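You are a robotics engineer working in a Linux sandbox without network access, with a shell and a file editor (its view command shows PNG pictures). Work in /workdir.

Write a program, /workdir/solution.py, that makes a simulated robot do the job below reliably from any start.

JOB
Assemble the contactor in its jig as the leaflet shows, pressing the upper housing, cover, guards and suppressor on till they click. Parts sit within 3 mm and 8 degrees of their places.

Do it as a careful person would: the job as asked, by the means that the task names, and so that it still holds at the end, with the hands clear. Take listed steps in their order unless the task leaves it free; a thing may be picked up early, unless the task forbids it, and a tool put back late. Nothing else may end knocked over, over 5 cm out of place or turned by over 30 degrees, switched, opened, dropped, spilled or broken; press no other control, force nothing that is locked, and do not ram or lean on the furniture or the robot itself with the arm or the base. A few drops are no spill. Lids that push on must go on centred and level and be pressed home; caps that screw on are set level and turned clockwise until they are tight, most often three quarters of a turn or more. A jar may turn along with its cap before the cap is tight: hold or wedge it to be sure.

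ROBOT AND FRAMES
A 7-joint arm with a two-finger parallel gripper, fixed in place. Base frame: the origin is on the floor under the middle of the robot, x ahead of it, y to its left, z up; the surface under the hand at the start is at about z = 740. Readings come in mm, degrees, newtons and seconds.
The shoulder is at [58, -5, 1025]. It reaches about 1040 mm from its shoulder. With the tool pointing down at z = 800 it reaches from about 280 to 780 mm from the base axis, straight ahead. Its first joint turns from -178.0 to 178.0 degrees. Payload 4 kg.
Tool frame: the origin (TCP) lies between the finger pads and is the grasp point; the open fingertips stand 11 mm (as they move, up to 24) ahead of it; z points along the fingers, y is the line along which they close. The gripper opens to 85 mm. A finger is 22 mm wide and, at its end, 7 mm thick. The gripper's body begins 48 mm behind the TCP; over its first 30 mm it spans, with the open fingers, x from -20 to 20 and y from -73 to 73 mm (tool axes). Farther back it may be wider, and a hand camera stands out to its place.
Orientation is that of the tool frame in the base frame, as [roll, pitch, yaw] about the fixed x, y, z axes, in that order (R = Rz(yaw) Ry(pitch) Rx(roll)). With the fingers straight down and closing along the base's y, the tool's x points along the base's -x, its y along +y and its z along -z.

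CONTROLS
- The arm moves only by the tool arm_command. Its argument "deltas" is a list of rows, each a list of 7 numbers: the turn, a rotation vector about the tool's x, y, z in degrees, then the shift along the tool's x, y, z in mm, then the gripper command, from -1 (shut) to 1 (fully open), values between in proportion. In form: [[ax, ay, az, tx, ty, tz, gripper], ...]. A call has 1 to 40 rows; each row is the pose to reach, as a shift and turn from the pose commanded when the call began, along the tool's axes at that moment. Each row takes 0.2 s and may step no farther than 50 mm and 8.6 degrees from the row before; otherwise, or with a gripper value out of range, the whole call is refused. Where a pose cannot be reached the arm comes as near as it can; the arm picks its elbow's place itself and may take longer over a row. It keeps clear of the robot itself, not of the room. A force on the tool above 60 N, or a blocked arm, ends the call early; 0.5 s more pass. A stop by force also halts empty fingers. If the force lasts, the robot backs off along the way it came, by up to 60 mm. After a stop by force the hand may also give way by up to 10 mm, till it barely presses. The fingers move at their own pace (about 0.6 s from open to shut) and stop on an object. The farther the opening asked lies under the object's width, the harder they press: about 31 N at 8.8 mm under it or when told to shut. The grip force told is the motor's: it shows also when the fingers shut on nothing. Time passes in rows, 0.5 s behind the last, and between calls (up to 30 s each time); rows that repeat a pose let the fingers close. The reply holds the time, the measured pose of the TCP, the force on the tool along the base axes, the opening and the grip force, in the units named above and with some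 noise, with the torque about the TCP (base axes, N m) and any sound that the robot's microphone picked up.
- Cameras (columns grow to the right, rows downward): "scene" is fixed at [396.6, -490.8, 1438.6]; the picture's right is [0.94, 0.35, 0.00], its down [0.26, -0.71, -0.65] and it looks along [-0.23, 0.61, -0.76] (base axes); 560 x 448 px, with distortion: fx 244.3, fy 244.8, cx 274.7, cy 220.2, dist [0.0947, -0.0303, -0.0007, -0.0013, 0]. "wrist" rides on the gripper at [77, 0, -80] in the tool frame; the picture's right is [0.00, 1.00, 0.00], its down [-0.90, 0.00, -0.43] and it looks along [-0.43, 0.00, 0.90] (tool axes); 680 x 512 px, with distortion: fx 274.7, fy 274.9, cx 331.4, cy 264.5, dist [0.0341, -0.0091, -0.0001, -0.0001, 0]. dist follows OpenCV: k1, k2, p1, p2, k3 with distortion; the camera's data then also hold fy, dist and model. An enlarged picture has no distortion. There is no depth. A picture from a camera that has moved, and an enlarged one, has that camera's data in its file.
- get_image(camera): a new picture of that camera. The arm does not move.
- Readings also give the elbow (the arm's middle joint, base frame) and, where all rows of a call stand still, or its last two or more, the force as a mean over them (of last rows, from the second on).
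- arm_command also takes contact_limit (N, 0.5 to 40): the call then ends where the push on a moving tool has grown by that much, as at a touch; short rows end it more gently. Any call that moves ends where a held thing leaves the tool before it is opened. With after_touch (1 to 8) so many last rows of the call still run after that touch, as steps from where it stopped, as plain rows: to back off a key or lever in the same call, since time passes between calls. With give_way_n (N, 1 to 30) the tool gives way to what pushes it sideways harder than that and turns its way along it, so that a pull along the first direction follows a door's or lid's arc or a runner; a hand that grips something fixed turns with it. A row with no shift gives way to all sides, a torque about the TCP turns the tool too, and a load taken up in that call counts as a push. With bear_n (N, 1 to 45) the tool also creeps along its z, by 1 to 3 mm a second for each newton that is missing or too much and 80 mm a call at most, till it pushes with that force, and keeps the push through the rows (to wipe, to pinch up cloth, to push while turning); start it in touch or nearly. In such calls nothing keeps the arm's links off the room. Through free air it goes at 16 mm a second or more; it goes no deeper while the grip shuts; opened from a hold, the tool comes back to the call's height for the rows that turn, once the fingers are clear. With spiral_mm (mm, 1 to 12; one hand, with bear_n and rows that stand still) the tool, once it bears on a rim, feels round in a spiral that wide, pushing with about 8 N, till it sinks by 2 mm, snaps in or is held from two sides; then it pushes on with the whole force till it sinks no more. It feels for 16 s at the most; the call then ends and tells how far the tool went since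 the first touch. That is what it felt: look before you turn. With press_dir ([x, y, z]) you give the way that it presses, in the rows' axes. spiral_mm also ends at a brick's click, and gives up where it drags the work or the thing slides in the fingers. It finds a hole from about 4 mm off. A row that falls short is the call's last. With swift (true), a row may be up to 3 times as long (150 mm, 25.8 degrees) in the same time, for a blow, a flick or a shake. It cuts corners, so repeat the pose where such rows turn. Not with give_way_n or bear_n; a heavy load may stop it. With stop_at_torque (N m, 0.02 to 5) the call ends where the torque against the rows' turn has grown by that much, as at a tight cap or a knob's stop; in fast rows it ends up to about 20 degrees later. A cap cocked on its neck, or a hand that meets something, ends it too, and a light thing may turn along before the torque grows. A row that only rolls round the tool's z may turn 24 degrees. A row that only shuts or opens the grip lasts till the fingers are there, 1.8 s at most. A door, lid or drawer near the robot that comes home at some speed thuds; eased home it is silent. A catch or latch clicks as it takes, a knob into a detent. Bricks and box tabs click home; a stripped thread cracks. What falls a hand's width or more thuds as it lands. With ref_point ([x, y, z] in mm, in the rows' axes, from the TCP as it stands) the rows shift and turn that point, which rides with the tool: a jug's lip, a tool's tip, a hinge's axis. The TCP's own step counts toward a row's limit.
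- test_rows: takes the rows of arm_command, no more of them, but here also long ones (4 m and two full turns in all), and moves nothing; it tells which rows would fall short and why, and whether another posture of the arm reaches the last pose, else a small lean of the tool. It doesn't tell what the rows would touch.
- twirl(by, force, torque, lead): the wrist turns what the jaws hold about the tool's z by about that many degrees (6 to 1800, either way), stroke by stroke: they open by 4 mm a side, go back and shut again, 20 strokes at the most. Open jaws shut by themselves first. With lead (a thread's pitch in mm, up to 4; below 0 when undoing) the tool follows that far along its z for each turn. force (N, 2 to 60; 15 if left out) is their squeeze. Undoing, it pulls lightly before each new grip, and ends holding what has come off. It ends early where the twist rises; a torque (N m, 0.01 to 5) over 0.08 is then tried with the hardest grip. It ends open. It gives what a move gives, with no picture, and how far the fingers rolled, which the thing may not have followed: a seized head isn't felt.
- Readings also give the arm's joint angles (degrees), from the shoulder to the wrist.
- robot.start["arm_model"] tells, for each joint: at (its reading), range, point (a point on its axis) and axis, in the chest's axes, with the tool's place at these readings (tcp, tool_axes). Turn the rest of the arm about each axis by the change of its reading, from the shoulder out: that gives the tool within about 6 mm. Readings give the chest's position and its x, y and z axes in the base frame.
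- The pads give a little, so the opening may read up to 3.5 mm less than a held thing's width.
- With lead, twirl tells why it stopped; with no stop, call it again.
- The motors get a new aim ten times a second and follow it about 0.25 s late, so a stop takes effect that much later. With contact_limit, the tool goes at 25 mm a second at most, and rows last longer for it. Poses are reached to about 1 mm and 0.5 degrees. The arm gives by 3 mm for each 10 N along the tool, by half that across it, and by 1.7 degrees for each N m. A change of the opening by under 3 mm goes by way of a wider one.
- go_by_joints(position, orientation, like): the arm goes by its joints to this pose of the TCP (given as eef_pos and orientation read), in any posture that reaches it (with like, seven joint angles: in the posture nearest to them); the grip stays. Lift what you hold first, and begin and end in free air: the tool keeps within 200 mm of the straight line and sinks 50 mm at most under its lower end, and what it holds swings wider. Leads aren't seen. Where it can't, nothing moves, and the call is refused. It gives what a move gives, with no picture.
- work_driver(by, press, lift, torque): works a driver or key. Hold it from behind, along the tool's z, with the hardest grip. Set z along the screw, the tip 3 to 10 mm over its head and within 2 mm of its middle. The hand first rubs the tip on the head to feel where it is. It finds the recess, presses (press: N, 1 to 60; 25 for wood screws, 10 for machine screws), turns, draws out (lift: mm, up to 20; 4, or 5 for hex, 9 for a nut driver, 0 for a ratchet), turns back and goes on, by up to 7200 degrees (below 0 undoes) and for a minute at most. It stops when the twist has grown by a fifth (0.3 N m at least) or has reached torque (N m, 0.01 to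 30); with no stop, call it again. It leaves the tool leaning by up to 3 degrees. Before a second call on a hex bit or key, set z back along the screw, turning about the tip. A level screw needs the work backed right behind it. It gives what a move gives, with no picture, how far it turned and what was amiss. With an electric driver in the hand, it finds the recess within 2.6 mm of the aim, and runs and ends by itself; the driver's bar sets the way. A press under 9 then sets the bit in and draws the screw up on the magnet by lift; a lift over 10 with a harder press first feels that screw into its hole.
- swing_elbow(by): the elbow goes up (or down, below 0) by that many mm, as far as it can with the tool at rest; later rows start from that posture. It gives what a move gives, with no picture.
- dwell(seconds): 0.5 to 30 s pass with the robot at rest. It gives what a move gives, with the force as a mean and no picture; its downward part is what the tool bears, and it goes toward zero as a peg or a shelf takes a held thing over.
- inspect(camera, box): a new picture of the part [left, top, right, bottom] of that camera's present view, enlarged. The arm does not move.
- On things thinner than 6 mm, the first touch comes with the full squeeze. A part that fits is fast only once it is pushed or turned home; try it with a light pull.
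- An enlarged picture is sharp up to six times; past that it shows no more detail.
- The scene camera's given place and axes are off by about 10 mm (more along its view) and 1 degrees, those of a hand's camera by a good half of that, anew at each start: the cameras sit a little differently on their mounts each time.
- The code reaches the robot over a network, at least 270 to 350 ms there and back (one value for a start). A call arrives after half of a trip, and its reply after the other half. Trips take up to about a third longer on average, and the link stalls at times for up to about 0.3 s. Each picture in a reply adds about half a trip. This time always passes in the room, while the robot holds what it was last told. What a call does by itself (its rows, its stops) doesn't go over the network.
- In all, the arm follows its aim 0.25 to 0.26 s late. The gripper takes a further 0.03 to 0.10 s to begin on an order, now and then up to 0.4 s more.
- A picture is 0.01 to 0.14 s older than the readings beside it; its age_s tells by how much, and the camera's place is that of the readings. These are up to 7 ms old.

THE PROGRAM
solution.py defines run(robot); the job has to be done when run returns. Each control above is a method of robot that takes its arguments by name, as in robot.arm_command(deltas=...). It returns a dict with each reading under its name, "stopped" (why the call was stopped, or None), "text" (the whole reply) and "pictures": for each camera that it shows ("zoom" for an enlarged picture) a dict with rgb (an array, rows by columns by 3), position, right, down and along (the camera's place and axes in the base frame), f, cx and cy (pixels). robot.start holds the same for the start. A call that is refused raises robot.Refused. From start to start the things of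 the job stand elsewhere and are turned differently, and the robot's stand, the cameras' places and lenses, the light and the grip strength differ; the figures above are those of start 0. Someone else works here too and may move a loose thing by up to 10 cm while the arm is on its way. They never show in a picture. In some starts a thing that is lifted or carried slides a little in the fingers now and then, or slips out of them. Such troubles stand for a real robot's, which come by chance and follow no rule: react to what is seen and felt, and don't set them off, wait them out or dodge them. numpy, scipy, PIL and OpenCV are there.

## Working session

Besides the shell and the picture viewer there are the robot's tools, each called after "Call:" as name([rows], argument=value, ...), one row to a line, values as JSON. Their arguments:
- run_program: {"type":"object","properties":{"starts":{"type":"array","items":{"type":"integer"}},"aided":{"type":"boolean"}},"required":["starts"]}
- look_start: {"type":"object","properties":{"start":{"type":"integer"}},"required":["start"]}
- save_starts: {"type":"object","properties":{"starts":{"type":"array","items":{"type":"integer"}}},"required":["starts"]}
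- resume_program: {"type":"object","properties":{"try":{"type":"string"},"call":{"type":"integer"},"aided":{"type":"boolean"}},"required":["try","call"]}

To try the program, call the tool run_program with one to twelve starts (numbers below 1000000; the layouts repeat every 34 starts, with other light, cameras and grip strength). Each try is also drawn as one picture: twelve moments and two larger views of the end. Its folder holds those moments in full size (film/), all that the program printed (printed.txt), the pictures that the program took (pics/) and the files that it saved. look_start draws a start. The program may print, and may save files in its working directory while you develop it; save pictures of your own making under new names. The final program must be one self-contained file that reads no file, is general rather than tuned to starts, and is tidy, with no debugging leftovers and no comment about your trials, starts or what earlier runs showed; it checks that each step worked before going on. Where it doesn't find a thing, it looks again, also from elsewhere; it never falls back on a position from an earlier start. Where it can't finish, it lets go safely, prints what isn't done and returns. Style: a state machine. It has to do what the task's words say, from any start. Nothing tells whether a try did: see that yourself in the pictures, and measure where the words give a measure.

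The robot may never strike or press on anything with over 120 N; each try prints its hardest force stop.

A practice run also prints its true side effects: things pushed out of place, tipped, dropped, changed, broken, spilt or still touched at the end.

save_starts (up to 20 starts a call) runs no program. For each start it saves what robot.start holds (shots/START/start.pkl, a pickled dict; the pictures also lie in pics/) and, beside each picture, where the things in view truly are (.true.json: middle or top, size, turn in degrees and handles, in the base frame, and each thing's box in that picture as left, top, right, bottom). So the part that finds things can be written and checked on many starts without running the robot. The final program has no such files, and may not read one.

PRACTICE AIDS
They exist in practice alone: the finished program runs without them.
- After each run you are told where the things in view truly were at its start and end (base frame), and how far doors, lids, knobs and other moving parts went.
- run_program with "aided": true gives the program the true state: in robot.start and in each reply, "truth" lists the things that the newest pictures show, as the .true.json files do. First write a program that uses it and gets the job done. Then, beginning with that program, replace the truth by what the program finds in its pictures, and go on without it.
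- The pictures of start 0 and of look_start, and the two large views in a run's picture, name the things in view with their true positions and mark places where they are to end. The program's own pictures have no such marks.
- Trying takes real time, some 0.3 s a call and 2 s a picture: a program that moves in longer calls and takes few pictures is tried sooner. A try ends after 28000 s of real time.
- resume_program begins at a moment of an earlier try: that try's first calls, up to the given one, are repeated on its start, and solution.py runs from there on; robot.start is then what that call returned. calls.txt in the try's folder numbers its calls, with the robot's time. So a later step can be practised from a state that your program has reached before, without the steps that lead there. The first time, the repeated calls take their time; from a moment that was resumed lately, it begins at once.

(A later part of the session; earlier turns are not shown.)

```bash
cd /workdir; cat src/5_plan.py src/6_arm.py
```

```text
# ---------------------------------------------------------------- the hand's room and reach

DOWN = pose(rx=180)
SHOULDER, WRIST_TO_TCP = np.array([58.0, 0.0, 1025.0]), 309.5
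UPPER_ARM, FOREARM = 420.8, 314.4
WIDEST = 85.0


def tool_pose(place, yaw, pitch=0):
    """The tool pointing down with its camera toward yaw; pitch swings the fingers to the camera's side."""
    return pose(place, rz=yaw) @ DOWN @ pose(ry=pitch)


def wrist_of(T):
    return T[..., :3, 3] - WRIST_TO_TCP * T[..., :3, 2] - SHOULDER


def yaw_of(T):
    return math.degrees(math.atan2(T[1, 0] + T[0, 1], T[0, 0] - T[1, 1]))


def twist_of(T):
    """The yaw of a tool pose, counted from the arm's own direction."""
    return wrap(yaw_of(T) - heading(wrist_of(T)))


def swing_of(T):
    """The lean of a tool pose, as a level rotation vector."""
    axis = np.array([T[1, 2], -T[0, 2], 0])
    return unit(axis) * math.atan2(norm(axis), -T[2, 2])


def reachable(T, spare=0.0):
    wrist = wrist_of(T)
    span = norm(wrist)
    if not 265 + spare < span < 722 - spare or math.hypot(*wrist[:2]) < 250 + spare:
        return False
    drop = math.acos((span ** 2 + FOREARM ** 2 - UPPER_ARM ** 2) / (2 * span * FOREARM)) - math.asin(wrist[2] / span)
    forearm = np.r_[unit(wrist[:2]) * math.cos(drop), -math.sin(drop)]
    return forearm @ T[:3, 2] > math.cos(math.radians(105)) and abs(twist_of(T)) < 166 - spare / 3


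def between(A, B, pitch=40.0, sweep=7.5):
    """Poses on the straight way from A to B, turning the way round that the wrist allows."""
    swing_a, swing_b = swing_of(A), swing_of(B)
    yaw_a, yaw_b = twist_of(A) + heading(wrist_of(A)), twist_of(B) + heading(wrist_of(B))
    turn = abs(yaw_b - yaw_a) + math.degrees(norm(swing_b - swing_a))
    count = max(1, math.ceil(norm(B[:3, 3] - A[:3, 3]) / pitch), math.ceil(turn / sweep))
    poses = []
    for t in np.arange(1, count + 1) / count:
        T = tool_pose(A[:3, 3] + t * (B[:3, 3] - A[:3, 3]), yaw_a + t * (yaw_b - yaw_a))
        poses.append(twisted(T, np.r_[0, 0, 0, swing_a + t * (swing_b - swing_a)], T[:3, 3]))
    return poses


def hand_boxes(shut, opened):
    """The room that one half (y > 0) of the hand sweeps between two openings, as low and high corners."""
    tip, out = fingertip(shut), opened / 2
    return np.array([[(-11, shut / 2, tip - 38), (11, out + 7, tip)],
                     [(-8, shut / 2, tip - 50), (8, out + 13, tip - 7.5)],
                     [(-17, 0, -50), (17, out + 36, fingertip(opened) - 30)],
                     [(-24, 0, -80), (24, max(out + 36, 50), -44)],
                     [(-52, 0, -WRIST_TO_TCP), (52, 62, -74)],
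                     [(20, 0, -110), (99, 26, -66)],
                     [(-74, 0, -200), (114, 30, -84)]], float)


def box_corners(boxes):
    """The outer corners of both halves of the hand."""
    return np.stack([boxes[:, [0, 0, 1, 1] * 2, 0], boxes[:, [1] * 8, 1] * ([1] * 4 + [-1] * 4),
                     boxes[:, [0, 1] * 4, 2]], -1).reshape(-1, 3)


class Obstacles:
    """The skins of things on the table, for telling how near the hand comes to them."""

    def __init__(self, bodies, level):
        self.level = level
        bodies = [(shape, T @ pose((0, -2, 0), rx=2) if shape is LEAFLET else T) for shape, T in bodies]    # to be safe
        self.skins = [apply(T, shape.skin).astype(np.float32) for shape, T in bodies]
        self.middles = np.array([apply(T, shape.middle) for shape, T in bodies])
        self.radii = np.array([shape.radius for shape, _ in bodies])

    @staticmethod
    def _gaps(points, boxes):
        points = np.array([points[:, 0], np.abs(points[:, 1]), points[:, 2]])
        outside = np.maximum(np.maximum(boxes[:, 0, :, None] - points, points - boxes[:, 1, :, None]), 0)
        return np.sqrt(np.square(outside).sum(1).min(0))

    def clearance(self, T, boxes, enough=4.0, every=1):
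        """The least distance from the boxes of the hand to the table or a thing; no more than enough."""
        least = min(enough, apply(T, box_corners(boxes))[:, 2].min() - self.level)
        back, boxes = inv(T).astype(np.float32), boxes.astype(np.float32)
        gaps = self._gaps(apply(back, self.middles), boxes) - self.radii
        for i in np.argsort(gaps):
            if least <= 0 or gaps[i] > least:
                break
            points = self.skins[i][::every] @ back[:3, :3].T + back[:3, 3]
            points = points[points[:, 2] < boxes[:, 1, 2].max() + least]
            if len(points):
                least = min(least, float(self._gaps(points, boxes).min()))
        return least


def route(start, goal, obstacles, boxes, floor, pace):
    """Poses from start to goal, pace apart: above the floor, and rising only where something is in the way."""
    def in_reach(T):
        wrist = wrist_of(T)
        radius = math.hypot(*wrist[:2])
        allowed = np.clip(radius, 255, math.sqrt(max(722 ** 2 - wrist[2] ** 2, 0)))
        return shifted(T, np.r_[unit(wrist[:2]) * (allowed - radius), 0])

    def at(T, z):
        return in_reach(shifted(T, (z - T[2, 3]) * UP))

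    def free_height(T):
        z = max(min(start[2, 3], goal[2, 3]), T[2, 3] + floor - apply(T, box_corners(boxes))[:, 2].min())
        while z < floor + 300 and obstacles.clearance(at(T, z), boxes, 9, 3) < 9:
            z += 8
        return z

    stops = [start, *between(start, goal, pace, 7)]
    near = norm(goal[:2, 3] - start[:2, 3]) < 25 and norm(turn_between(start, goal)) < 15
    if not near or any(obstacles.clearance(T, boxes, 4, 3) < 4 for T in stops):
        needs = [start[2, 3], *map(free_height, stops), goal[2, 3]]
        needs = [max(needs[i:i + 3]) for i in range(len(stops))]
        heights = [max(z - 0.8 * pace * abs(i - k) for k, z in enumerate(needs)) for i in range(len(stops))]
        stops = [start, *map(at, stops, heights), goal]
    return [T for a, b in zip(stops, stops[1:]) if not np.allclose(a, b, atol=0.01)
            for T in between(a, b, 1.3 * pace)] or [goal]


# ---------------------------------------------------------------- grasps and plans

@dataclass(eq=False)
class Grasp:
    tool: np.ndarray        # the tool's pose in the part's frame
    width: float


def pinches(kind, axis, angle, most):
    """The best ways to pinch a part along one of its axes, coming from one direction round that axis.

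    They are given as the tool's poses in the part's frame, the widths and the costs.
    """
    u, v = (k for k in range(3) if k != axis)
    stride = 2 if kind.shape.radius > 40 else 1
    filled = np.moveaxis(kind.filled, axis, 2)[::stride, ::stride]
    iu, iv = np.nonzero(filled.any(2))
    high = np.where(filled[iu, iv], kind.axes[axis] + 0.5, -99).max(1)
    low = np.where(filled[iu, iv], kind.axes[axis] - 0.5, 99).min(1)
    ahead, closing, cells = np.zeros(3), np.eye(3)[axis], np.zeros((len(iu), 3))
    ahead[[u, v]] = math.sin(math.radians(angle)), -math.cos(math.radians(angle))
    cells[:, u], cells[:, v] = kind.axes[u][iu * stride], kind.axes[v][iv * stride]
    side = np.cross(closing, ahead)
    depth, offset = cells @ ahead, (cells - kind.centre) @ side
    moments = np.c_[np.ones(len(depth)), depth, offset, depth ** 2, offset ** 2]
    found = []
    for middle in np.arange(-16, 17) * 1.25 * stride:
        near, beside, under = (np.abs(offset - middle) < half for half in (20, 12.5, 10.5))
        if not under.any():
            continue
        tips = np.arange(depth[beside].min() + 2.5, min(depth[beside].max() + 3, depth[near].min() + 30), stride)
        swept = beside & (depth < tips[:, None] + 2 * stride - 0.1)
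        outer, inner = np.where(swept, high, -99).max(1), np.where(swept, low, 99).min(1)
        sums = (under & (depth < tips[:, None]) & (high > outer[:, None] - 1.1) & (low < inner[:, None] + 1.1)) @ moments
        area, mean = sums[:, 0] * stride ** 2, sums[:, 1:] / np.maximum(sums[:, :1], 1)
        tall, broad = np.sqrt(12 * np.abs(mean[:, 2:] - mean[:, :2] ** 2) + 1).T
        cost = (12 / np.minimum(tall, 12) + 12 / np.minimum(broad, 14) + 30 / np.clip(area, 1, 120)
                + 0.1 * np.abs(mean[:, 1]) + 0.05 * np.abs(mean[:, 1] - middle) + 0.01 * (tips - tips[:1])
                + 0.15 * np.maximum(0, tips - mean[:, 0] - 8))
        rows = np.c_[cost, np.full(len(tips), middle), tips, inner, outer]
        found.append(rows[(area >= 14) & (outer - inner < 70)])
    rows = np.concatenate(found)
    cost, middle, tip, a, b = rows[np.argsort(rows[:, 0])[:most]].T
    tools = np.tile(np.eye(4), (len(cost), 1, 1))
    tools[:, :3, :3] = np.c_[side, closing, ahead]
    tools[:, :3, 3] = np.c_[kind.centre @ side + middle, (a + b) / 2, tip - fingertip(b - a - 1)] @ [side, closing, ahead]
    return np.r_[tools, tools * [-1, -1, 1, 1]], np.tile(b - a, 2), np.tile(cost, 2)


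class Grasps:
    """The grasps of a kind of part: those from above, or those from all round."""

    def __init__(self, kind, all_round):
        ways = (itertools.product(range(3), [*range(5, 360, 10), 0, 90, 180, 270], [None]) if all_round
                else itertools.product(range(2), (-20, -10, 0, 10, 20), [220]))
        found = [pinches(kind, *way) for way in ways]
        if kind.shape.see_through and not all_round:
            found += [(pose(rz=a) @ tools, *rest) for a in (30, 60) for tools, *rest in found]
        self.tools, self.widths, self.costs = (np.concatenate(column) for column in zip(*found))
        self.grasp = functools.cache(lambda i: Grasp(self.tools[i], self.widths[i]))

    def leans(self, T):
        return np.degrees(np.arccos(np.clip(-self.tools[:, :3, 2] @ T[2, :3], -1, 1)))

    def above_table(self, T, level):
        """Which grasps keep the hand off the table, and not too slanted, with the part in the pose T."""
        good = self.leans(T) < 56
        for width in np.unique(self.widths[good]):
            some = np.flatnonzero(good & (self.widths == width))
            up = T[2] @ self.tools[some]
            good[some] = (up[:, :3] @ box_corners(hand_boxes(width, width + 12)).T).min(1) + up[:, 3] > level + 1.9
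        return good


grasps_of = functools.cache(Grasps)


@dataclass
class Plan:
    """How to move a part from where it lies to a goal: its seat, or a place on the table."""
    grasp: Grasp
    opening: float          # of the fingers as they come down
    goal: np.ndarray
    final: bool
    cost: float
    gap: float = 0.0        # how far above the seat the fingers have to let go


RELEASE = 6.0               # by how much the fingers open to let a part go in its seat
STANDOFF = 45.0             # from how far the hand comes straight at a part


def backed(T, by):
    return T @ pose((0, 0, -by))


def gripped(T, planned):
    """A part's pose T in the tool's frame, once the pads have centred and squared it as planned."""
    off = T @ inv(planned)
    return pose((off[0, 3], 0, off[2, 3]), ry=turn_between(planned, T)[1]) @ planned


class Planner:
    """Finds the cheapest way to get a loose part nearer to the seat that is next."""

    def __init__(self, bench, tried=()):
        self.bench, self.step, self.kind = bench, bench.step, bench.step.kind
        self.tried = tried          # the tool's poses, in the part's frame, that are better not used again
        self.assembly = Obstacles(bench.fixed(), bench.level)
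        self.seats = [bench.seat() @ twin for twin in self.kind.twins]
        self._seating = functools.cache(self._seating)
        self.obstacles = None

    def plan(self, thing, like=None, only_direct=False):
        """The best plan for a part, or None; an earlier plan for it is kept if it still serves."""
        self.obstacles = Obstacles(self.bench.bodies(but=thing), self.bench.level)
        if like:
            taking = self._taking(like.grasp, thing.pose)
            if taking and taking[1] >= like.opening:
                return like
        return self._direct(thing.pose) or (None if only_direct else self._detour(thing))

    def amended(self, plan, held):
        """The plan for a part that has slid in the hand; None if it cannot go into its seat like that."""
        grasp = Grasp(inv(held), plan.grasp.width)
        seating = self._seating(grasp, 0.3)
        return seating and Plan(grasp, plan.opening, seating[1], True, plan.cost, seating[2])

    def setting_aside(self, plan, thing, held):
        """The plan that stands the part in the hand back on the table."""
        self.obstacles = Obstacles(self.bench.bodies(), self.bench.level)
        grasp, goals = Grasp(inv(held), plan.grasp.width), self._goals(self.kind.rests[0], 0, self.bench.clearings(thing))
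        goal = self._putting(grasp, goals, 0)
        goal = min(goals, key=lambda T: abs(twist_of(T @ grasp.tool))) if goal is None else goal
        return Plan(grasp, plan.opening, goal, False, plan.cost)

    def extraction(self, thing):
        """The plan that lifts a hemmed-in part out with any grasp that fits, and lays it down as it comes."""
        grasps, T, options = grasps_of(self.kind, True), thing.pose, []
        bottom = apply(T, self.kind.shape.skin)[:, 2].min()
        for i in np.flatnonzero(grasps.above_table(T, max(self.bench.level, bottom - 8))):
            taking = self._taking(grasps.grasp(i), T, plays=(4.5,), least=0.3)
            if taking:
                options.append((grasps.costs[i] + 2 * taking[0], grasps.grasp(i), taking[1]))
        for cost, grasp, opening in sorted(options, key=lambda option: option[0])[:5]:
            hand = apply(T @ grasp.tool, box_corners(hand_boxes(grasp.width, grasp.width + 20)))
            lie = shifted(T, -np.r_[thing.middle[:2], min(bottom, hand[:, 2].min() - 1.5)])
            goal = self._putting(grasp, self._goals(lie, 0, self.bench.clearings(thing)), 1)
            if goal is not None:
                return Plan(grasp, opening, goal, False, cost)
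        return None

    def dragging(self, thing):
        """How to draw a hemmed-in part into the open: the pose of the shut fingers on top of it, and their shift."""
        skin, walls = apply(thing.pose, self.kind.shape.skin), np.concatenate(self.obstacles.skins)
        centre, bottom = apply(thing.pose, self.kind.centre), skin[:, 2].min()
        walls = KDTree(walls[walls[:, 2] > bottom + 3])
        moves = [move for rest in self._stages for move in self._moves(thing.pose, bottom, rest)]
        grasps = [move[1] for move in moves[::1 + len(moves) // 60]]

        def promise(shift):
            room = [walls.query(skin[::3] + share * shift)[0].min() for share in np.linspace(0, 1, 8)]
            if min(room[1:]) < min(room[0], 2):
                return 0
            return 1 + sum(bool(self._taking(grasp, shifted(thing.pose, shift))) for grasp in grasps) + room[-1] / 10

        lengths = (15,) if self.bench.on_assembly(thing) else (15, 45)
        shifts = [far * pose(rz=a)[:3, 0] for far in lengths for a in range(0, 360, 20)]
        for shift in sorted(shifts, key=promise)[:-6:-1]:
            for slant, offset, turn in itertools.product((0, 20, 40), (0, 4, 8), (90, -90, 0, 180, 45, -45, 135, -135)):
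                tip = centre + offset * unit(shift)
                tip[2] = skin[np.linalg.norm((skin - tip)[:, :2], axis=1) < 9, 2].max()
                tool = twisted(backed(tool_pose(tip, heading(shift) + turn), fingertip(0)),
                               np.r_[0, 0, 0, math.radians(slant) * np.cross(UP, unit(shift))], tip)
                if all(reachable(T, 5) and self.obstacles.clearance(T, hand_boxes(0, 0)) > 1
                       for T in (*between(tool, shifted(tool, shift), 12), tool, backed(tool, STANDOFF))):
                    return tool, shift
        return None

    def _taking(self, grasp, T, spare=0, plays=(14, 9, 6), least=1.3):
        """The cost and the opening for a grasp of the loose part in the pose T; None if it is barred."""
        tool = T @ grasp.tool
        if all(reachable(P, spare) for P in (tool, backed(tool, STANDOFF), shifted(tool, STANDOFF * UP))):
            for play, extra in zip(plays, (0, 0.7, 2)):
                opening = min(grasp.width + play, WIDEST)
                room = self.obstacles.clearance(tool, hand_boxes(grasp.width, opening))
                if room > least:
                    tried = sum(norm(P[:3, 3] - grasp.tool[:3, 3]) < 12 and norm(turn_between(P, grasp.tool)) < 25
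                                for P in self.tried)
                    return extra + 1 / room - 0.25 + (twist_of(tool) / 170) ** 4 + 2 * tried, opening
        return None

    def _seating(self, grasp, least=0.9):
        """The cost, goal and gap for putting the part into its seat with a grasp; None if it is barred."""
        boxes, options = hand_boxes(grasp.width, grasp.width + RELEASE), []
        for goal in self.seats:
            tool = goal @ grasp.tool
            if tool[2, 2] < -0.9 and reachable(tool) and reachable(shifted(tool, 70 * UP)):
                for gap in (0, 1.5, 3) if self.step.entry > 5 and not self.step.click else (0,):
                    room = self.assembly.clearance(shifted(tool, gap * UP), boxes)
                    if room > least:
                        options.append(((twist_of(tool) / 150) ** 2 + 0.4 * gap + 1.2 * max(0, 2.5 - room), goal, gap))
                    if room > 2.5:
                        break
        return min(options, key=lambda option: option[0], default=None)

    def _direct(self, T):
        """The plan that takes the part from the pose T straight to its seat."""
        grasps, best = grasps_of(self.kind, False), None
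        costs = grasps.costs + 0.12 * grasps.leans(np.eye(4)) + 0.02 * grasps.leans(T)
        for i in sorted(np.flatnonzero(grasps.above_table(T, self.bench.level)), key=costs.item):
            if best and costs[i] >= best.cost - 0.15:
                break
            seating = reachable(T @ grasps.tools[i]) and self._seating(grasps.grasp(i))
            if seating and (best is None or costs[i] + seating[0] < best.cost):
                taking = self._taking(grasps.grasp(i), T)
                if taking and (best is None or costs[i] + seating[0] + taking[0] < best.cost):
                    best = Plan(grasps.grasp(i), taking[1], seating[1], True, costs[i] + seating[0] + taking[0], seating[2])
        return best

    def _stages(self):
        """The rests, sorted by the number of further turns that it takes to get the part upright from them."""
        grasps = grasps_of(self.kind, True)
        fits = [[grasps.above_table(rest @ twin, 0) for twin in self.kind.twins[:2]] for rest in self.kind.rests]
        order = [0]
        for done in order:
            order += [i for i in range(len(fits)) if i not in order and any((fits[i][0] & f).any() for f in fits[done])]
        return order

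    def _moves(self, T, level, rest):
        """The ways to get a part from the pose T into a rest, cheapest first: cost, grasp and new lie."""
        grasps, moves = grasps_of(self.kind, True), []
        for twin in self.kind.twins[:2 if rest else 1]:
            lie = self.kind.rests[rest] @ twin
            costs = grasps.costs + (grasps.leans(T) / 35) ** 2 + (grasps.leans(lie) / 35) ** 2
            some = sorted(np.flatnonzero(grasps.above_table(T, level) & grasps.above_table(lie, 0)), key=costs.item)
            moves += [(costs[i], grasps.grasp(i), lie) for i in some[:200] + some[200::1 + len(some) // 400]]
        return sorted(moves, key=lambda move: move[0])

    def _detour(self, thing):
        """The plan that sets the part down where, and so that, it is easier to take."""
        clearings = self.bench.clearings(thing)
        level = max(self.bench.level, apply(thing.pose, self.kind.shape.skin)[:, 2].min() - 4)
        for stage, rest in enumerate(self._stages):
            best, goals = None, {}
            for cost, grasp, lie in self._moves(thing.pose, level, rest):
                if best and cost >= best.cost - 0.5:
                    break
                taking = self._taking(grasp, thing.pose)
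                if taking and (best is None or cost + taking[0] < best.cost - 0.3):
                    if id(lie) not in goals:
                        goals[id(lie)] = self._goals(lie, stage, clearings)
                    goal = self._putting(grasp, goals[id(lie)], stage)
                    if goal is not None:
                        best = Plan(grasp, taking[1], goal, False, cost + taking[0])
            if best:
                return best
        return None

    def _goals(self, lie, stage, clearings):
        """The poses on the table from which a part that lies so can be turned further upright."""
        goals = [pose(place, rz=yaw) @ lie for place in clearings for yaw in range(0, 360, 30)]
        onward = [move[1] for rest in self._stages[:stage] for move in self._moves(lie, 0, rest)[:24]]
        return [T for T in goals if not stage or any(self._taking(grasp, T, 15) for grasp in onward)]

    def _putting(self, grasp, goals, stage):
        """The handiest of the goals for setting the part down with a grasp."""
        for goal in sorted(goals, key=lambda T: abs(twist_of(T @ grasp.tool))):
            tool = goal @ grasp.tool
            if (reachable(tool, 15) and reachable(backed(tool, STANDOFF), 15)
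                    and self.obstacles.clearance(tool, hand_boxes(grasp.width, grasp.width + 20), 1.3) >= 1.3
                    and (stage or self._direct(goal))):
                return goal
        return None


# ---------------------------------------------------------------- the arm and its camera

SIDEWAYS_GIVE = 0.15        # mm for each newton


class Arm:
    """Moves the tool through poses in the base frame and keeps the last readings."""

    def __init__(self, robot):
        self.robot, self.opening, self.clicked = robot, robot.start['gripper_width'], False
        self._note(robot.start)

    def _note(self, reply):
        self.tool = pose(reply['eef_pos'], *reply['orientation'])
        self.width, self.joints = reply['gripper_width'], reply['joint angles']
        self.force = np.array(reply.get('mean force', reply['wrist_force']))
        self.stopped = reply.get('stopped')
        heard = ' '.join(line for line in reply.get('text', '').splitlines() if line.startswith('heard'))
        self.clicked = self.clicked or 'snap' in heard or 'click' in heard

    def rest(self, seconds=0.5):
        self._note(self.robot.dwell(seconds=seconds))

    def go(self, poses, **options):
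        """Pass through the poses; False if the arm was stopped on the way or fell short."""
        while poses:
            steps = [inv(self.tool) @ T for T in poses[:40]]
            rows = [[*turn_between(np.eye(4), T), *T[:3, 3], min(self.opening / 42.5 - 1, 1)] for T in steps]
            rows = list(itertools.takewhile(lambda row: norm(row[:3]) < 150, rows))
            self._note(self.robot.arm_command(deltas=np.round(rows, 3).tolist(), **options))
            last, poses = poses[len(rows) - 1], poses[len(rows):]
            if self.stopped or (not options and (norm(last[:3, 3] - self.tool[:3, 3]) > 9
                                                 or norm(turn_between(last, self.tool)) > 3)):
                return False
            if poses:
                poses = between(self.tool, poses[0], 48, 8.3) + poses[1:]
        return True

    def go_by_joints(self, T):
        """Go to a pose in the usual posture, with the elbow up."""
        like = [heading(wrist_of(T)), 25, 0, 90, 0, 65, twist_of(T)]
        angles = Rotation.from_matrix(T[:3, :3]).as_euler('xyz', degrees=True)
        self._note(self.robot.go_by_joints(position=T[:3, 3].tolist(), orientation=angles.tolist(), like=like))

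    def grip(self, opening):
        self.opening = opening
        self.go([self.tool])

    def glide(self, goal, limit=None):
        """Go straight and steadily to a pose; with a limit, False if a push of that much stopped the tool."""
        guard = {'contact_limit': limit} if limit else {}
        return self.go(between(self.tool, goal, 2 if limit else 12) + [goal] * 2, give_way_n=30, **guard)

    def settle(self, goal, within=0.4):
        """Go to a pose nearby, and correct until the tool stands over it as closely as it can."""
        for attempt in range(7):
            off = (inv(goal) @ self.tool)[:3, 3]
            if norm(off[:2]) < within + 0.05 * attempt and abs(off[2]) < 1.5 and norm(turn_between(goal, self.tool)) < 0.7:
                break
            if not self.glide(shifted(goal, goal[:3, :2] @ off[:2] * (0.3 if norm(off[:2]) < 1.5 else 0))):
                return False
        return True

    def bear(self, force, rows=5, shift=(0, 0, 0), **options):
        """Push straight down with a force, and keep pushing along a level shift."""
        way = between(self.tool, shifted(self.tool, shift), 2) if any(shift) else []
        self.go([self.tool] * rows + way, bear_n=force, press_dir=(-self.tool[2, :3]).tolist(), **options)

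    def relax(self):
        """Ease off until the tool only just rests on what it touches."""
        for _ in range(3):
            if self.force[2] > 5:
                self.bear(2, 8)
            elif norm(self.force[:2]) > 4:
                self.glide(shifted(self.tool, np.r_[SIDEWAYS_GIVE * self.force[:2], 0]))


class Eye:
    """The hand camera."""

    def __init__(self, robot, arm):
        self.robot, self.arm, self.lens = robot, arm, robot.start['pictures']['wrist']
        camera = np.eye(4)
        camera[:3] = np.transpose([self.lens[key] for key in ('right', 'down', 'along', 'position')])
        self.mount, self.cast = inv(arm.tool) @ camera, None

    def vantage(self, point, distance, yaw, pitch, aside):
        """The tool pose from which the camera sees a point so far off, and aside degrees above its middle."""
        T = tool_pose((0, 0, 0), yaw, pitch)
        return shifted(T, point - apply(T @ self.mount @ pose(rx=aside), (0, 0, distance)))

    def picture(self, box):
        """An enlarged picture of a part of the camera's view."""
        self.arm.rest()
        picture = self.robot.inspect(camera='wrist', box=[int(v) for v in box])['pictures']['zoom']
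        if self.cast is None:
            table = np.percentile(picture['rgb'].reshape(-1, 3), 75, axis=0)
            self.cast = table / table[1]
        return View(picture, self.arm.tool @ self.mount, self.cast, fingers(self.arm.tool, self.arm.width))

    def look(self, points):
        """An enlarged picture that just holds the points."""
        seen = apply(inv(self.arm.tool @ self.mount), points)
        uv = seen[:, :2] / np.maximum(seen[:, 2:], 20) * self.lens['f'] + (self.lens['cx'], self.lens['cy'])
        size = np.array(self.lens['rgb'].shape[1::-1])
        low, high = np.clip(uv.min(0), 0, size), np.clip(uv.max(0), 0, size)
        half = size / 2 * np.clip(((high - low) / size).max(), 1 / 6, 1)
        middle = np.clip((low + high) / 2, half, size - half)
        return self.picture([*middle - half, *middle + half])


def around(shape, T, margin=0.0):
    """The corners of a box that holds a body, with a level margin."""
    corners = apply(T, list(itertools.product(*shape.bounds.T)))
    return np.concatenate([corners + (x, y, 0) for x in (-margin, margin) for y in (-margin, margin)])
```

```bash
cd /workdir; cat src/7_job.py
```

```text
# ---------------------------------------------------------------- the state machine

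State = enum.Enum('State', 'FIND_JIG CALIBRATE SURVEY CHOOSE MEASURE STUDY SEEK DRAG PICK PUT_DOWN AIM INSERT '
                           'WITHDRAW PRESS RELEASE CHECK RECOVER FINISH GIVE_UP DONE')


class Stopped(Exception):
    """The arm did not get where it was sent, or the part left the hand on the way."""


class Exhausted(Exception):
    """A step has been tried as often as makes sense."""


WIDE_BOX = (60, 60, 620, 380)
# Views of the jig for calibration: distance, yaw, pitch and the angle off the picture's middle.
CALIBRATION = ((230, 0, 0, 25), (230, -80, 0, 5), (230, -150, 0, 5), (330, -90, 20, 0), (230, 0, 25, 0),
               (230, 80, 0, 5), (230, 150, 0, 5))
IN_HAND = (3, 0.3, 3, 0.6, 10, 0.6)     # how far a held part may have slid, in the tool's axes
UNMOVED = (0.6, 0.3, 0.05, 0.6, 3, 0.6)
HOVER_HEIGHT = 60           # of the fingertips above the table, where a part is measured before it is taken
MOST = {'look': 40, 'search': 12, 'plan': 14, 'pick': 12, 'insertion': 8, 'stop': 12}       # tries for one part


class Job:
    """Each state is a method that does its work and returns the state that follows."""

    def __init__(self, robot):
        self.arm = Arm(robot)
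        self.eye = Eye(robot, self.arm)
        self.jig = self.bench = self.planner = self.thing = self.plan = None
        self.held = None        # the held part's pose in the tool's frame
        self.last_place = None  # where the part was last known to be
        self.spot = None        # the next place to study, and how far round it
        self.tries = collections.Counter()
        self.tried = []         # grasps of the present step that failed, or were to right a fallen part
        self.surveys = 0
        self.reason = ''

    def run(self):
        state = State.FIND_JIG
        while state is not State.DONE:
            state = self.advance(state)

    def advance(self, state):
        try:
            return getattr(self, state.name.lower())()
        except (Stopped, self.arm.robot.Refused):
            return State.DONE if state in (State.FINISH, State.GIVE_UP) else State.RECOVER
        except Exhausted as error:
            self.reason = str(error)
            return State.GIVE_UP

    def count(self, sort):
        """Count one more try of a sort for the present step, and tell how many there have been."""
        self.tries[sort] += 1
        if self.tries[sort] > MOST[sort]:
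            raise Exhausted(f'no success after {MOST[sort]} tries ({sort})')
        return self.tries[sort]

    def travel(self, goal, opening=None):
        """Carry the hand, and what it holds, over everything to a pose."""
        arm, bench = self.arm, self.bench
        if self.held is None:
            arm.opening = arm.opening if opening is None else opening
            boxes = hand_boxes(min(arm.opening, arm.width), max(arm.opening, arm.width))
        else:
            corners = around(self.thing.kind.shape, self.held)
            corners[:, 1] = np.abs(corners[:, 1])
            boxes = np.r_[hand_boxes(arm.width, arm.width), [[corners.min(0) * (1, 0, 1), corners.max(0)]]]
        way = route(arm.tool, goal, Obstacles(bench.bodies(), bench.level), boxes,
                    *((bench.level + HOVER_HEIGHT - 2, 35) if self.held is None else (bench.floor(), 20)))
        if not arm.go(way) or (self.held is not None and not self.holds()):
            raise Stopped

    def vantage(self, place, distance, yaw, pitch, aside):
        """The free pose within reach that is nearest to the given one for looking at a place."""
        obstacles = Obstacles(self.bench.bodies(), self.bench.level)
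        azimuth = heading(place - SHOULDER)
        changes = itertools.product((1, 1.25, 1.6), (0, 0.5, 1), range(-40, 61, 5))
        for farther, turn, slant in sorted(changes, key=lambda c: 80 * c[0] + 20 * c[1] + abs(c[2])):
            T = self.eye.vantage(place, farther * distance, yaw + turn * wrap(azimuth - yaw), pitch + slant, aside)
            if reachable(T, 15) and obstacles.clearance(T, hand_boxes(0, WIDEST), 15) >= 15:
                return T
        raise Stopped

    def overlook(self, place, distance):
        """A picture of the table round a place, from as nearly above it as the arm reaches."""
        self.travel(self.vantage(place, distance, heading(self.bench.jig[:, 1]), 9.5, 16), WIDEST)
        return self.eye.picture((161, 57, 501, 313))

    def find_jig(self):
        self.count('search')
        for yaw in (0, 25, -25, 50, -50):
            T = pose(rz=yaw) @ tool_pose((560, 0, 1080), 0, 20)
            self.arm.go_by_joints(T)
            self.arm.grip(WIDEST)
            self.jig = find_jig(self.eye.picture(WIDE_BOX))
            if self.jig is not None:
                self.bench = Bench(self.jig)
                return State.CALIBRATE
        raise Exhausted('the jig was not found')

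    def calibrate(self):
        arm, eye, shots = self.arm, self.eye, []
        azimuth, jig = heading(self.jig[:3, 3] - SHOULDER), self.jig
        for distance, yaw, pitch, aside in CALIBRATION:
            self.travel(eye.vantage(jig[:3, 3] + 10 * UP, distance, azimuth + yaw, pitch, aside))
            view = eye.look(around(JIG, jig, 12))
            shots.append((arm.tool, view))
        found = calibrate(shots, eye.mount, jig)
        found = found and calibrate(shots, *found[:2])
        if not found or found[2] > 0.8:
            return State.FIND_JIG
        eye.mount, self.bench = found[0], Bench(found[1])
        self.tries.clear()
        self.travel(tool_pose(np.r_[apply(found[1], (0, -70, 0))[:2], 1080], azimuth, 20))
        self.bench.find_leaflet(eye.picture(WIDE_BOX))
        return State.SURVEY

    def survey(self):
        """Look over the whole work area; each time from other places."""
        bench, shift = self.bench, (self.surveys % 3) * np.array([-45, -35, 0])
        places = [apply(bench.jig, shift + (x * way, y, 0)) for y, way in ((160, 1), (-35, -1), (-230, 1))
                  for x in (-250, 0, 250)]
        views = [self.overlook(place, 330) for place in places]
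        self.surveys += 1
        bench.measure_leaflet(views[:3])
        bench.sighted = []
        bench.read(views)
        self.last_place = bench.jig[:3, 3]
        return State.CHOOSE

    def choose(self):
        """Decide which part to take next, or where to look for one that is missing."""
        bench = self.bench
        if len(bench.seated) == len(STEPS):
            return State.FINISH
        kind, self.planner = bench.step.kind, Planner(bench, self.tried)
        things = bench.loose(kind)
        if len(things) < bench.needed(kind):
            return self.search()
        things = [thing for thing in things if bench.on_assembly(thing)] or things
        upright = [thing for thing in things if thing.upright and things[-1].score > LIKELY]
        plans = [(self.planner.plan(thing, only_direct=True), thing) for thing in upright]
        self.plan, self.thing = min((pair for pair in plans if pair[0]), key=lambda pair: pair[0].cost,
                                    default=(None, things[-1]))
        if self.thing.score > LIKELY:
            self.last_place = self.thing.middle
        # One picture can mislead about the turns of a spring, and about a part that has fallen.
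        return State.MEASURE if self.plan and not (kind.shape.see_through or self.tries['pick']) else self.look_again()

    def look_again(self):
        self.spot = self.thing.middle, 0.4 * self.thing.kind.shape.radius + 10
        return State.STUDY

    def search(self):
        """Widen the search for a missing part: round its last place, on things there, on the assembly, everywhere."""
        bench, stage = self.bench, (self.count('search') - 1) % 4
        place = np.r_[self.last_place[:2], bench.level + 18] if stage == 1 else np.r_[bench.jig[:2, 3], bench.top() + 4]
        self.thing, self.spot = None, (place, 50)
        return (State.SEEK, State.STUDY, State.STUDY, State.SURVEY)[stage]

    def seek(self):
        """Look round the place where a part was last known to be."""
        view = self.overlook(np.r_[self.last_place[:2], self.bench.level], 380)
        self.bench.doubt(view)
        self.bench.read([view])
        return State.CHOOSE

    def hover(self):
        """Where the hand waits before it comes straight at the part."""
        tool = self.thing.pose @ self.plan.grasp.tool
        tip = apply(tool, (0, 0, fingertip(self.plan.opening)))[2]
        top = around(*self.thing.body)[:, 2].max()
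        return backed(tool, min(max(self.bench.level + HOVER_HEIGHT - tip, top + 22 - tip) / -tool[2, 2], 70))

    def measure(self):
        """From just above the part, see that it still lies as it did, and exactly where."""
        bench, thing = self.bench, self.thing
        self.count('look')
        self.travel(self.hover(), self.plan.opening)
        view = self.eye.look(around(*thing.body, 10))
        bench.forget(thing)
        turned = [twisted(thing.pose, np.radians([0, 0, 0, 0, 0, a]), thing.middle) for a in (-8, 0, 8)]
        self.thing = match([view], thing.kind, turned, 7, bench.known())
        bench.add([self.thing])
        if self.thing.score < FAINT:
            return self.search()
        self.plan = self.thing.score > CLEAR and self.planner.plan(self.thing, self.plan, only_direct=True)
        return State.PICK if self.plan else self.look_again()

    def study(self):
        """Look at a place from three sides, and work out what lies there and how."""
        bench, (place, within), kind, views = self.bench, self.spot, self.bench.step.kind, []
        self.count('look')
        room = place + (kind.shape.radius + within) * np.r_[np.eye(3), -np.eye(3)] * (1, 1, 0.5)
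        for turn, aside in ((0, 25), (-80, 5), (80, 5)):
            self.travel(self.vantage(place, 200, heading(place - SHOULDER) + turn, 0, aside), WIDEST)
            views.append(self.eye.look(room))
        bench.forget(self.thing)
        found = (self.arm.clicked or not bench.step.click) and bench.see_seated(views, bench.seat())
        if found:
            return self.next_step(found)
        found = bench.identify(views, place, within)
        if found.score < LIKELY:
            return State.CHOOSE
        found.score = max(found.score, CLEAR + 0.01)
        bench.sighted = [thing for thing in bench.sighted if not thing.overlaps(found)]
        bench.add([found])
        if found.kind is not kind:
            return State.CHOOSE
        self.thing, self.plan = found, self.planner.plan(found)
        if self.count('plan') % 2 and not self.plan:
            self.plan = self.planner.extraction(found)
        return State.PICK if self.plan else State.DRAG

    def drag(self):
        """Draw a part that the fingers cannot get round into the open, with their tips on top of it."""
        arm, dragging = self.arm, self.planner.dragging(self.thing)
        if dragging:
            tool, shift = dragging
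            self.travel(backed(tool, STANDOFF), 0)
            if arm.glide(backed(tool, 14), 4) and not arm.glide(backed(tool, -8), 2):
                arm.bear(4, 3, shift, give_way_n=6)
            arm.glide(backed(arm.tool, 25))
        return self.look_again()

    def pick(self):
        arm, thing, grasp = self.arm, self.thing, self.plan.grasp
        self.count('pick')
        tool, hover = thing.pose @ grasp.tool, self.hover()
        above = min(around(thing.kind.shape, inv(grasp.tool))[:, 2].min() - fingertip(self.plan.opening) - 3, -5)
        twins = [twin @ grasp.tool for twin in thing.kind.twins]
        self.travel(hover, self.plan.opening)
        if arm.glide(backed(tool, -above), 4) and arm.settle(backed(tool, -above), 0.7) and arm.glide(tool, 4):
            before = arm.tool
            arm.grip(0)
            if self.holds() and -4 < arm.width - grasp.width < 1.5:
                self.held = gripped(inv(before) @ thing.pose, inv(grasp.tool))
                self.bench.forget(thing)
                self.tries['search'] = 0
                self.tried += twins if thing.kind.rest_of(thing.pose)[0] else []
                if not arm.glide(shifted(arm.tool, 20 * UP)):
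                    raise Stopped
                return State.AIM if self.plan.final else State.PUT_DOWN
            arm.grip(self.plan.opening)
        self.tried += twins
        arm.glide(hover)
        return self.look_again()

    def holds(self):
        return abs(self.arm.width - self.plan.grasp.width) < min(5, self.plan.grasp.width / 2)

    def see_held(self, view):
        """Measure how the part lies in the hand; tell whether it shows there, and whether it has slid."""
        kind, tool = self.thing.kind, self.arm.tool
        expected = tool @ self.held
        T = fit([view], kind.shape, expected, UNMOVED, tool[:3, :3], reach=2)
        unmoved = Thing(kind, T, grade([view], kind.shape, T))
        moved = polish([view], kind, expected, IN_HAND, [], grade, tool[:3, :3])
        found = moved if moved.score > unmoved.score + 0.05 else unmoved
        self.held = inv(tool) @ found.pose
        return found.score > LIKELY, found is moved

    def set_aside(self):
        self.plan = self.planner.setting_aside(self.plan, self.thing, self.held)
        return State.PUT_DOWN

    def put_down(self):
        """Lower the part on to the table until it touches, and let go."""
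        arm, tool = self.arm, self.plan.goal @ inv(self.held)
        self.travel(shifted(tool, 20 * UP))
        if arm.glide(shifted(tool, 8 * UP), 2):
            arm.glide(shifted(tool, -4 * UP), 2)
        arm.relax()
        self.thing.pose, self.held = arm.tool @ self.held, None
        arm.grip(min(self.plan.grasp.width + 20, WIDEST))
        arm.glide(backed(arm.tool, 35))
        self.bench.add([self.thing])
        self.last_place = self.thing.middle
        return self.look_again()

    def seat(self):
        """Where the part in hand goes, turned as planned."""
        return self.bench.seat() @ inv(self.planner.seats[0]) @ self.plan.goal

    def over_seat(self, height):
        """The tool's pose with the held part so high above its seat."""
        return shifted(self.seat() @ inv(self.held), height * UP)

    def height(self):
        """How far the held part is above its seat."""
        return (self.arm.tool @ self.held)[2, 3] - self.bench.seat()[2, 3]

    def aim(self):
        """Hold the part over the assembly and measure both in one picture."""
        arm, bench, shape = self.arm, self.bench, self.thing.kind.shape
        self.travel(self.over_seat(bench.top() + 10 - bench.seat()[2, 3]))
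        view = self.eye.look(np.r_[around(shape, arm.tool @ self.held, 4), around(shape, bench.seat(), 6)])
        seen, has_slid = self.see_held(view)
        bench.measure_host(view, [(shape, arm.tool @ self.held)])
        plan = self.planner.amended(self.plan, self.held) if has_slid else self.plan
        if not plan or (not seen and self.tries['pick'] < 3):
            return self.set_aside()
        self.plan = plan
        return State.INSERT

    def home(self):
        return self.height() < self.plan.gap + 1.6

    def insert(self):
        """Lower the part into its seat, and feel for the seat if it stops on a rim."""
        arm, step = self.arm, self.bench.step
        self.count('insertion')
        arm.clicked = False
        arm.settle(self.over_seat(self.height()), 0.8)
        if arm.glide(self.over_seat(step.entry + 2.5), 4):
            arm.settle(self.over_seat(step.entry + 2))
            arm.glide(shifted(arm.tool, ((self.plan.gap or -1.5) - self.height()) * UP), 5)
        if not self.home() and not self.plan.gap:
            arm.bear(10, 8)
        if not self.home() and not (step.click and self.height() < 3.5):
            arm.bear(8, 2, spiral_mm=2.5)
        if step.click and self.height() < 3.5:
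            return State.PRESS
        return State.RELEASE if self.home() else State.WITHDRAW

    def withdraw(self):
        """Lift a part that did not go in, and aim again; every other time, take it afresh."""
        arm = self.arm
        arm.relax()
        if not arm.glide(shifted(arm.tool, (self.bench.top() + 8 - (arm.tool @ self.held)[2, 3]) * UP)):
            raise Stopped
        return State.AIM if self.tries['insertion'] % 2 else self.set_aside()

    def press(self):
        """Press harder and harder until the part clicks; if none is heard, try it with a light pull."""
        arm = self.arm
        for force in (10, 20, 32, 45):
            if not arm.clicked:
                arm.bear(force)
        if not arm.clicked:
            arm.relax()
            pressed = arm.tool
            if arm.glide(shifted(pressed, 6 * UP), 3):
                return State.WITHDRAW
            arm.glide(pressed, 8)
        return State.RELEASE

    def release(self):
        """Let go, and draw the fingers out without taking anything along."""
        arm = self.arm
        arm.relax()
        self.thing.pose, self.held, start = arm.tool @ self.held, None, arm.tool
        tip = apply(arm.tool, (0, 0, fingertip(arm.width)))[2]
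        clear = (max(self.bench.top(), around(*self.thing.body)[:, 2].max()) + 12 - tip) * UP
        for play, limit in ((RELEASE, 2.5), (RELEASE - 2.5, 2.5), (RELEASE + 4, 2.5), (RELEASE, 15)):
            arm.grip(self.plan.grasp.width + play)
            arm.rest()
            arm.relax()
            if arm.glide(shifted(arm.tool, clear), limit):
                return State.CHECK
            arm.glide(start, 10)
        raise Stopped

    def check(self):
        """See that the part sits in its seat, if need be from several sides."""
        arm, bench, kind = self.arm, self.bench, self.thing.kind
        seat, yaw = self.seat(), yaw_of(arm.tool)
        arm.opening = WIDEST
        arm.go(between(arm.tool, shifted(arm.tool, 25 * UP)))
        for turn in (0, 90, -90):
            if turn:
                self.travel(self.vantage(apply(seat, kind.shape.middle), 170, yaw + turn, 0, 0))
            found = bench.see_seated([self.eye.look(around(kind.shape, seat, 6))], seat)
            if found:
                return self.next_step(found)
        self.last_place = self.thing.middle
        return self.look_again()

    def next_step(self, seated):
        self.bench.seated.append(seated)
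        self.tries.clear()
        self.tried.clear()
        self.arm.clicked = False
        return State.CHOOSE

    def recover(self):
        """After a stop on the way: see whether the part is still held, get clear and start afresh."""
        arm = self.arm
        self.count('stop')
        arm.rest(1)
        if self.held is not None and not self.holds():
            self.last_place, self.held = apply(arm.tool, (0, 0, 20)), None
            return self.search()
        high = shifted(arm.tool, max(0, TABLE + 240 - arm.tool[2, 3]) * UP)
        arm.go(list(itertools.takewhile(reachable, between(arm.tool, high, 20))))
        arm.go_by_joints(pose(rz=heading(arm.tool[:, 3])) @ tool_pose((520, 0, TABLE + 290), 0))
        if self.held is not None:
            return State.AIM if self.plan.final else State.PUT_DOWN
        return State.CHOOSE if self.surveys else State.FIND_JIG

    def park(self):
        self.travel(tool_pose(np.r_[apply(self.bench.jig, (0, -120, 0))[:2], 1020], 0))

    def finish(self):
        print('The contactor is assembled.')
        self.park()
        return State.DONE

    def give_up(self):
        """Tell what is not done, set down what the hand holds and get out of the way."""
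        left = collections.Counter(step.kind.name for step in STEPS[len(self.bench.seated) if self.bench else 0:])
        print(f'Stopped: {self.reason}. Not put in:', ', '.join(f'{n} x {name}' for name, n in left.items()))
        if self.held is not None:
            self.set_aside()
            self.put_down()
        if self.bench:
            self.park()
        return State.DONE


def run(robot):
    Job(robot).run()
```

```bash
cd /workdir; ls runs/029_start48 | head -80 | tr '\n' ' '; tail -60 runs/029_start48/printed.txt | cut -c1-260
```

```text
calls.txt ck.pkl film film.png log.txt o0032_survey.jpg o0035_survey.jpg o0038_survey.jpg o0041_survey.jpg o0044_survey.jpg o0047_survey.jpg o0050_survey.jpg o0053_survey.jpg o0056_survey.jpg o0059_measure.jpg o0062_study.jpg o0065_study.jpg o0069_study.jpg o0083_survey.jpg o0086_study.jpg o0089_study.jpg o0093_study.jpg o0108_survey.jpg o0111_study.jpg o0114_study.jpg o0118_study.jpg o0126_held.jpg o0138_measure.jpg o0152_survey.jpg o0155_study.jpg o0158_study.jpg o0162_study.jpg o0176_study.jpg o0179_study.jpg o0183_study.jpg o0196_study.jpg o0199_study.jpg o0203_study.jpg o0218_survey.jpg o0221_study.jpg o0224_study.jpg o0228_study.jpg o0252_study.jpg o0255_study.jpg o0259_study.jpg o0268_held.jpg o0280_measure.jpg o0291_survey.jpg o0294_study.jpg o0297_study.jpg o0301_study.jpg o0315_survey.jpg o0318_study.jpg o0321_study.jpg o0325_study.jpg o0339_survey.jpg o0342_study.jpg o0345_study.jpg o0349_study.jpg o0363_study.jpg o0366_study.jpg o0370_study.jpg o0384_study.jpg o0387_study.jpg o0391_study.jpg o0400_held.jpg o0414_study.jpg o0417_study.jpg o0421_study.jpg o0435_survey.jpg o0438_study.jpg o0441_study.jpg o0445_study.jpg o0453_study.jpg o0456_study.jpg o0460_study.jpg o0473_study.jpg o0476_study.jpg o0480_study.jpg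 o0493_study.jpg Stopped: no success after 12 tries (search). Not put in: 1 x carrier, 1 x upper housing, 6 x terminal, 3 x bridge, 1 x cover, 2 x guard, 1 x suppressor
dev: 4 seated, 684 calls, 2992s
```

```bash
cd /workdir; tail -50 runs/029_start48/log.txt | cut -c1-240; ls runs/029_start48/study*
```

```text
== STUDY step 4 carrier (2685s)
   637 t1871 arm5  [ -0.4  -78.02 136.03] r[179.9  -0.1  87.3] F [0.3, 1.4, -0.3] w 85.1 g0 
   639 inspect [169, 0, 508, 254]
   640 t1876 arm12  [ -5.86  -6.32 126.43] r[180.    0.1   7.2] F [0.3, 0.6, 0.1] w 85.1 g0 
   642 inspect [178, 102, 485, 333]
   643 t1883 arm21  [  8.13   3.79 124.23] r[180.    0.2 153.1] F [0.0, 0.0, 0.2] w 85.1 g0 
   644 t1885 arm2  [  8.12   6.79 124.63] r[-180.     0.2  167.1] F [0.3, -0.2, 0.0] w 85.1 g0 
   646 inspect [183, 105, 486, 333]
studied carrier 0.00 rest 0 tilt 0 [595.02 -26.77 774.47] at [595.02 -26.77 757.97] 50 truth-est [-14.   -9.2  31.5] yaw -54.0 tilt 83 23s
== CHOOSE step 4 carrier (2728s)
== STUDY step 4 carrier (2728s)
   647 t1912 arm12  [  3.1  -77.21 179.43] r[-179.7   -0.5   87.3] F [-0.5, 0.4, 0.5] w 85.1 g0 
   649 inspect [165, 0, 505, 256]
   650 t1918 arm12  [ -5.76  -6.62 166.73] r[179.7   0.1   7. ] F [0.2, -0.2, 0.2] w 85.1 g0 
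   652 inspect [175, 102, 484, 335]
   653 t1925 arm21  [  7.32   5.29 165.93] r[-179.8    0.1  153. ] F [-0.3, -0.3, 0.7] w 85.1 g0 
   654 t1927 arm2  [  8.62   4.69 167.43] r[179.7  -0.1 167.7] F [0.5, 0.0, -0.6] w 85.1 g0 
   656 inspect [184, 104, 488, 333]
studied carrier 0.00 rest 0 tilt 0 [595.02 -26.77 816.66] at [595.02 -26.77 800.16] 50 truth-est [-14.   -9.2 -10.7] yaw -54.0 tilt 83 14s
== CHOOSE step 4 carrier (2777s)
== SURVEY step 4 carrier (2777s)
   657 t1948 arm13  [-240.96  100.26  240.93] r[179.9  -9.7  90.1] F [0.2, 0.5, 0.5] w 85.1 g0 
   659 inspect [161, 57, 501, 313]
   660 t1952 arm8  [  9.54  95.09 234.83] r[-179.8   -9.2   90.1] F [0.2, 0.5, 0.1] w 85.1 g0 
   662 inspect [161, 57, 501, 313]
   663 t1956 arm8  [255.94  97.52 234.93] r[-179.7   -9.5   90. ] F [1.4, 0.5, -0.4] w 85.1 g0 
   665 inspect [161, 57, 501, 313]
   666 t1960 arm6  [ 260.02 -100.18  240.63] r[-179.8   -9.7   89.9] F [-0.1, 0.1, 1.3] w 85.1 g0 
   668 inspect [161, 57, 501, 313]
   669 t1965 arm8  [  8.22 -97.41 238.73] r[179.9  -9.6  90.2] F [0.2, 0.1, 0.7] w 85.1 g0 
   671 inspect [161, 57, 501, 313]
   672 t1969 arm8  [-241.98  -97.44  235.23] r[179.8  -9.5  90.3] F [-0.3, 0.3, 0.5] w 85.1 g0 
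   674 inspect [161, 57, 501, 313]
   675 t1973 arm6  [-241.1  -294.14  240.53] r[-180.    -9.7   89.8] F [0.2, 0.7, 0.2] w 85.1 g0 
   677 inspect [161, 57, 501, 313]
   678 t1978 arm8  [   7.26 -248.01  243.23] r[180.    0.6  90.1] F [0.1, -0.3, 0.1] w 85.1 g0 
   680 inspect [161, 57, 501, 313]
   681 t1983 arm8  [ 257.1  -294.08  238.13] r[-180.    -9.5   89.7] F [-0.4, -0.1, 0.7] w 85.1 g0 
   683 inspect [161, 57, 501, 313]
read 139s leaflet [ -0.45 190.52  -1.09] r[0.8 0.2 0.1]
   carrier 1 
   upper housing 1 0.73[467,-6 r0]
   terminal 6 0.76[433,-203 r0] 0.74[653,-132 r0] 0.74[379,-76 r0] 0.72[593,-238 r0] 0.70[735,127 r0] 0.66[631,88 r0]
   bridge 3 0.79[471,-254 r0] 0.79[401,-276 r0] 0.73[440,-81 r0]
   cover 1 
   guard 2 0.75[573,-370 r0] 0.72[730,-364 r0]
   suppressor 1 0.66[681,29 r0]
== CHOOSE step 4 carrier (2971s)
== GIVE_UP step 4 carrier (2971s)
   684 t2018 arm9  [   2.34 -123.61  280.13] r[-179.6   -0.1   90.2] F [-0.2, 0.4, 0.1] w 85.1 g0 
runs/029_start48/study0062.pkl
runs/029_start48/study0086.pkl
runs/029_start48/study0111.pkl
runs/029_start48/study0155.pkl
runs/029_start48/study0176.pkl
runs/029_start48/study0196.pkl
runs/029_start48/study0221.pkl
runs/029_start48/study0252.pkl
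runs/029_start48/study0294.pkl
runs/029_start48/study0318.pkl
runs/029_start48/study0342.pkl
runs/029_start48/study0363.pkl
runs/029_start48/study0384.pkl
runs/029_start48/study0414.pkl
runs/029_start48/study0438.pkl
runs/029_start48/study0453.pkl
runs/029_start48/study0473.pkl
runs/029_start48/study0493.pkl
runs/029_start48/study0539.pkl
runs/029_start48/study0549.pkl
runs/029_start48/study0589.pkl
runs/029_start48/study0599.pkl
runs/029_start48/study0639.pkl
runs/029_start48/study0649.pkl
```

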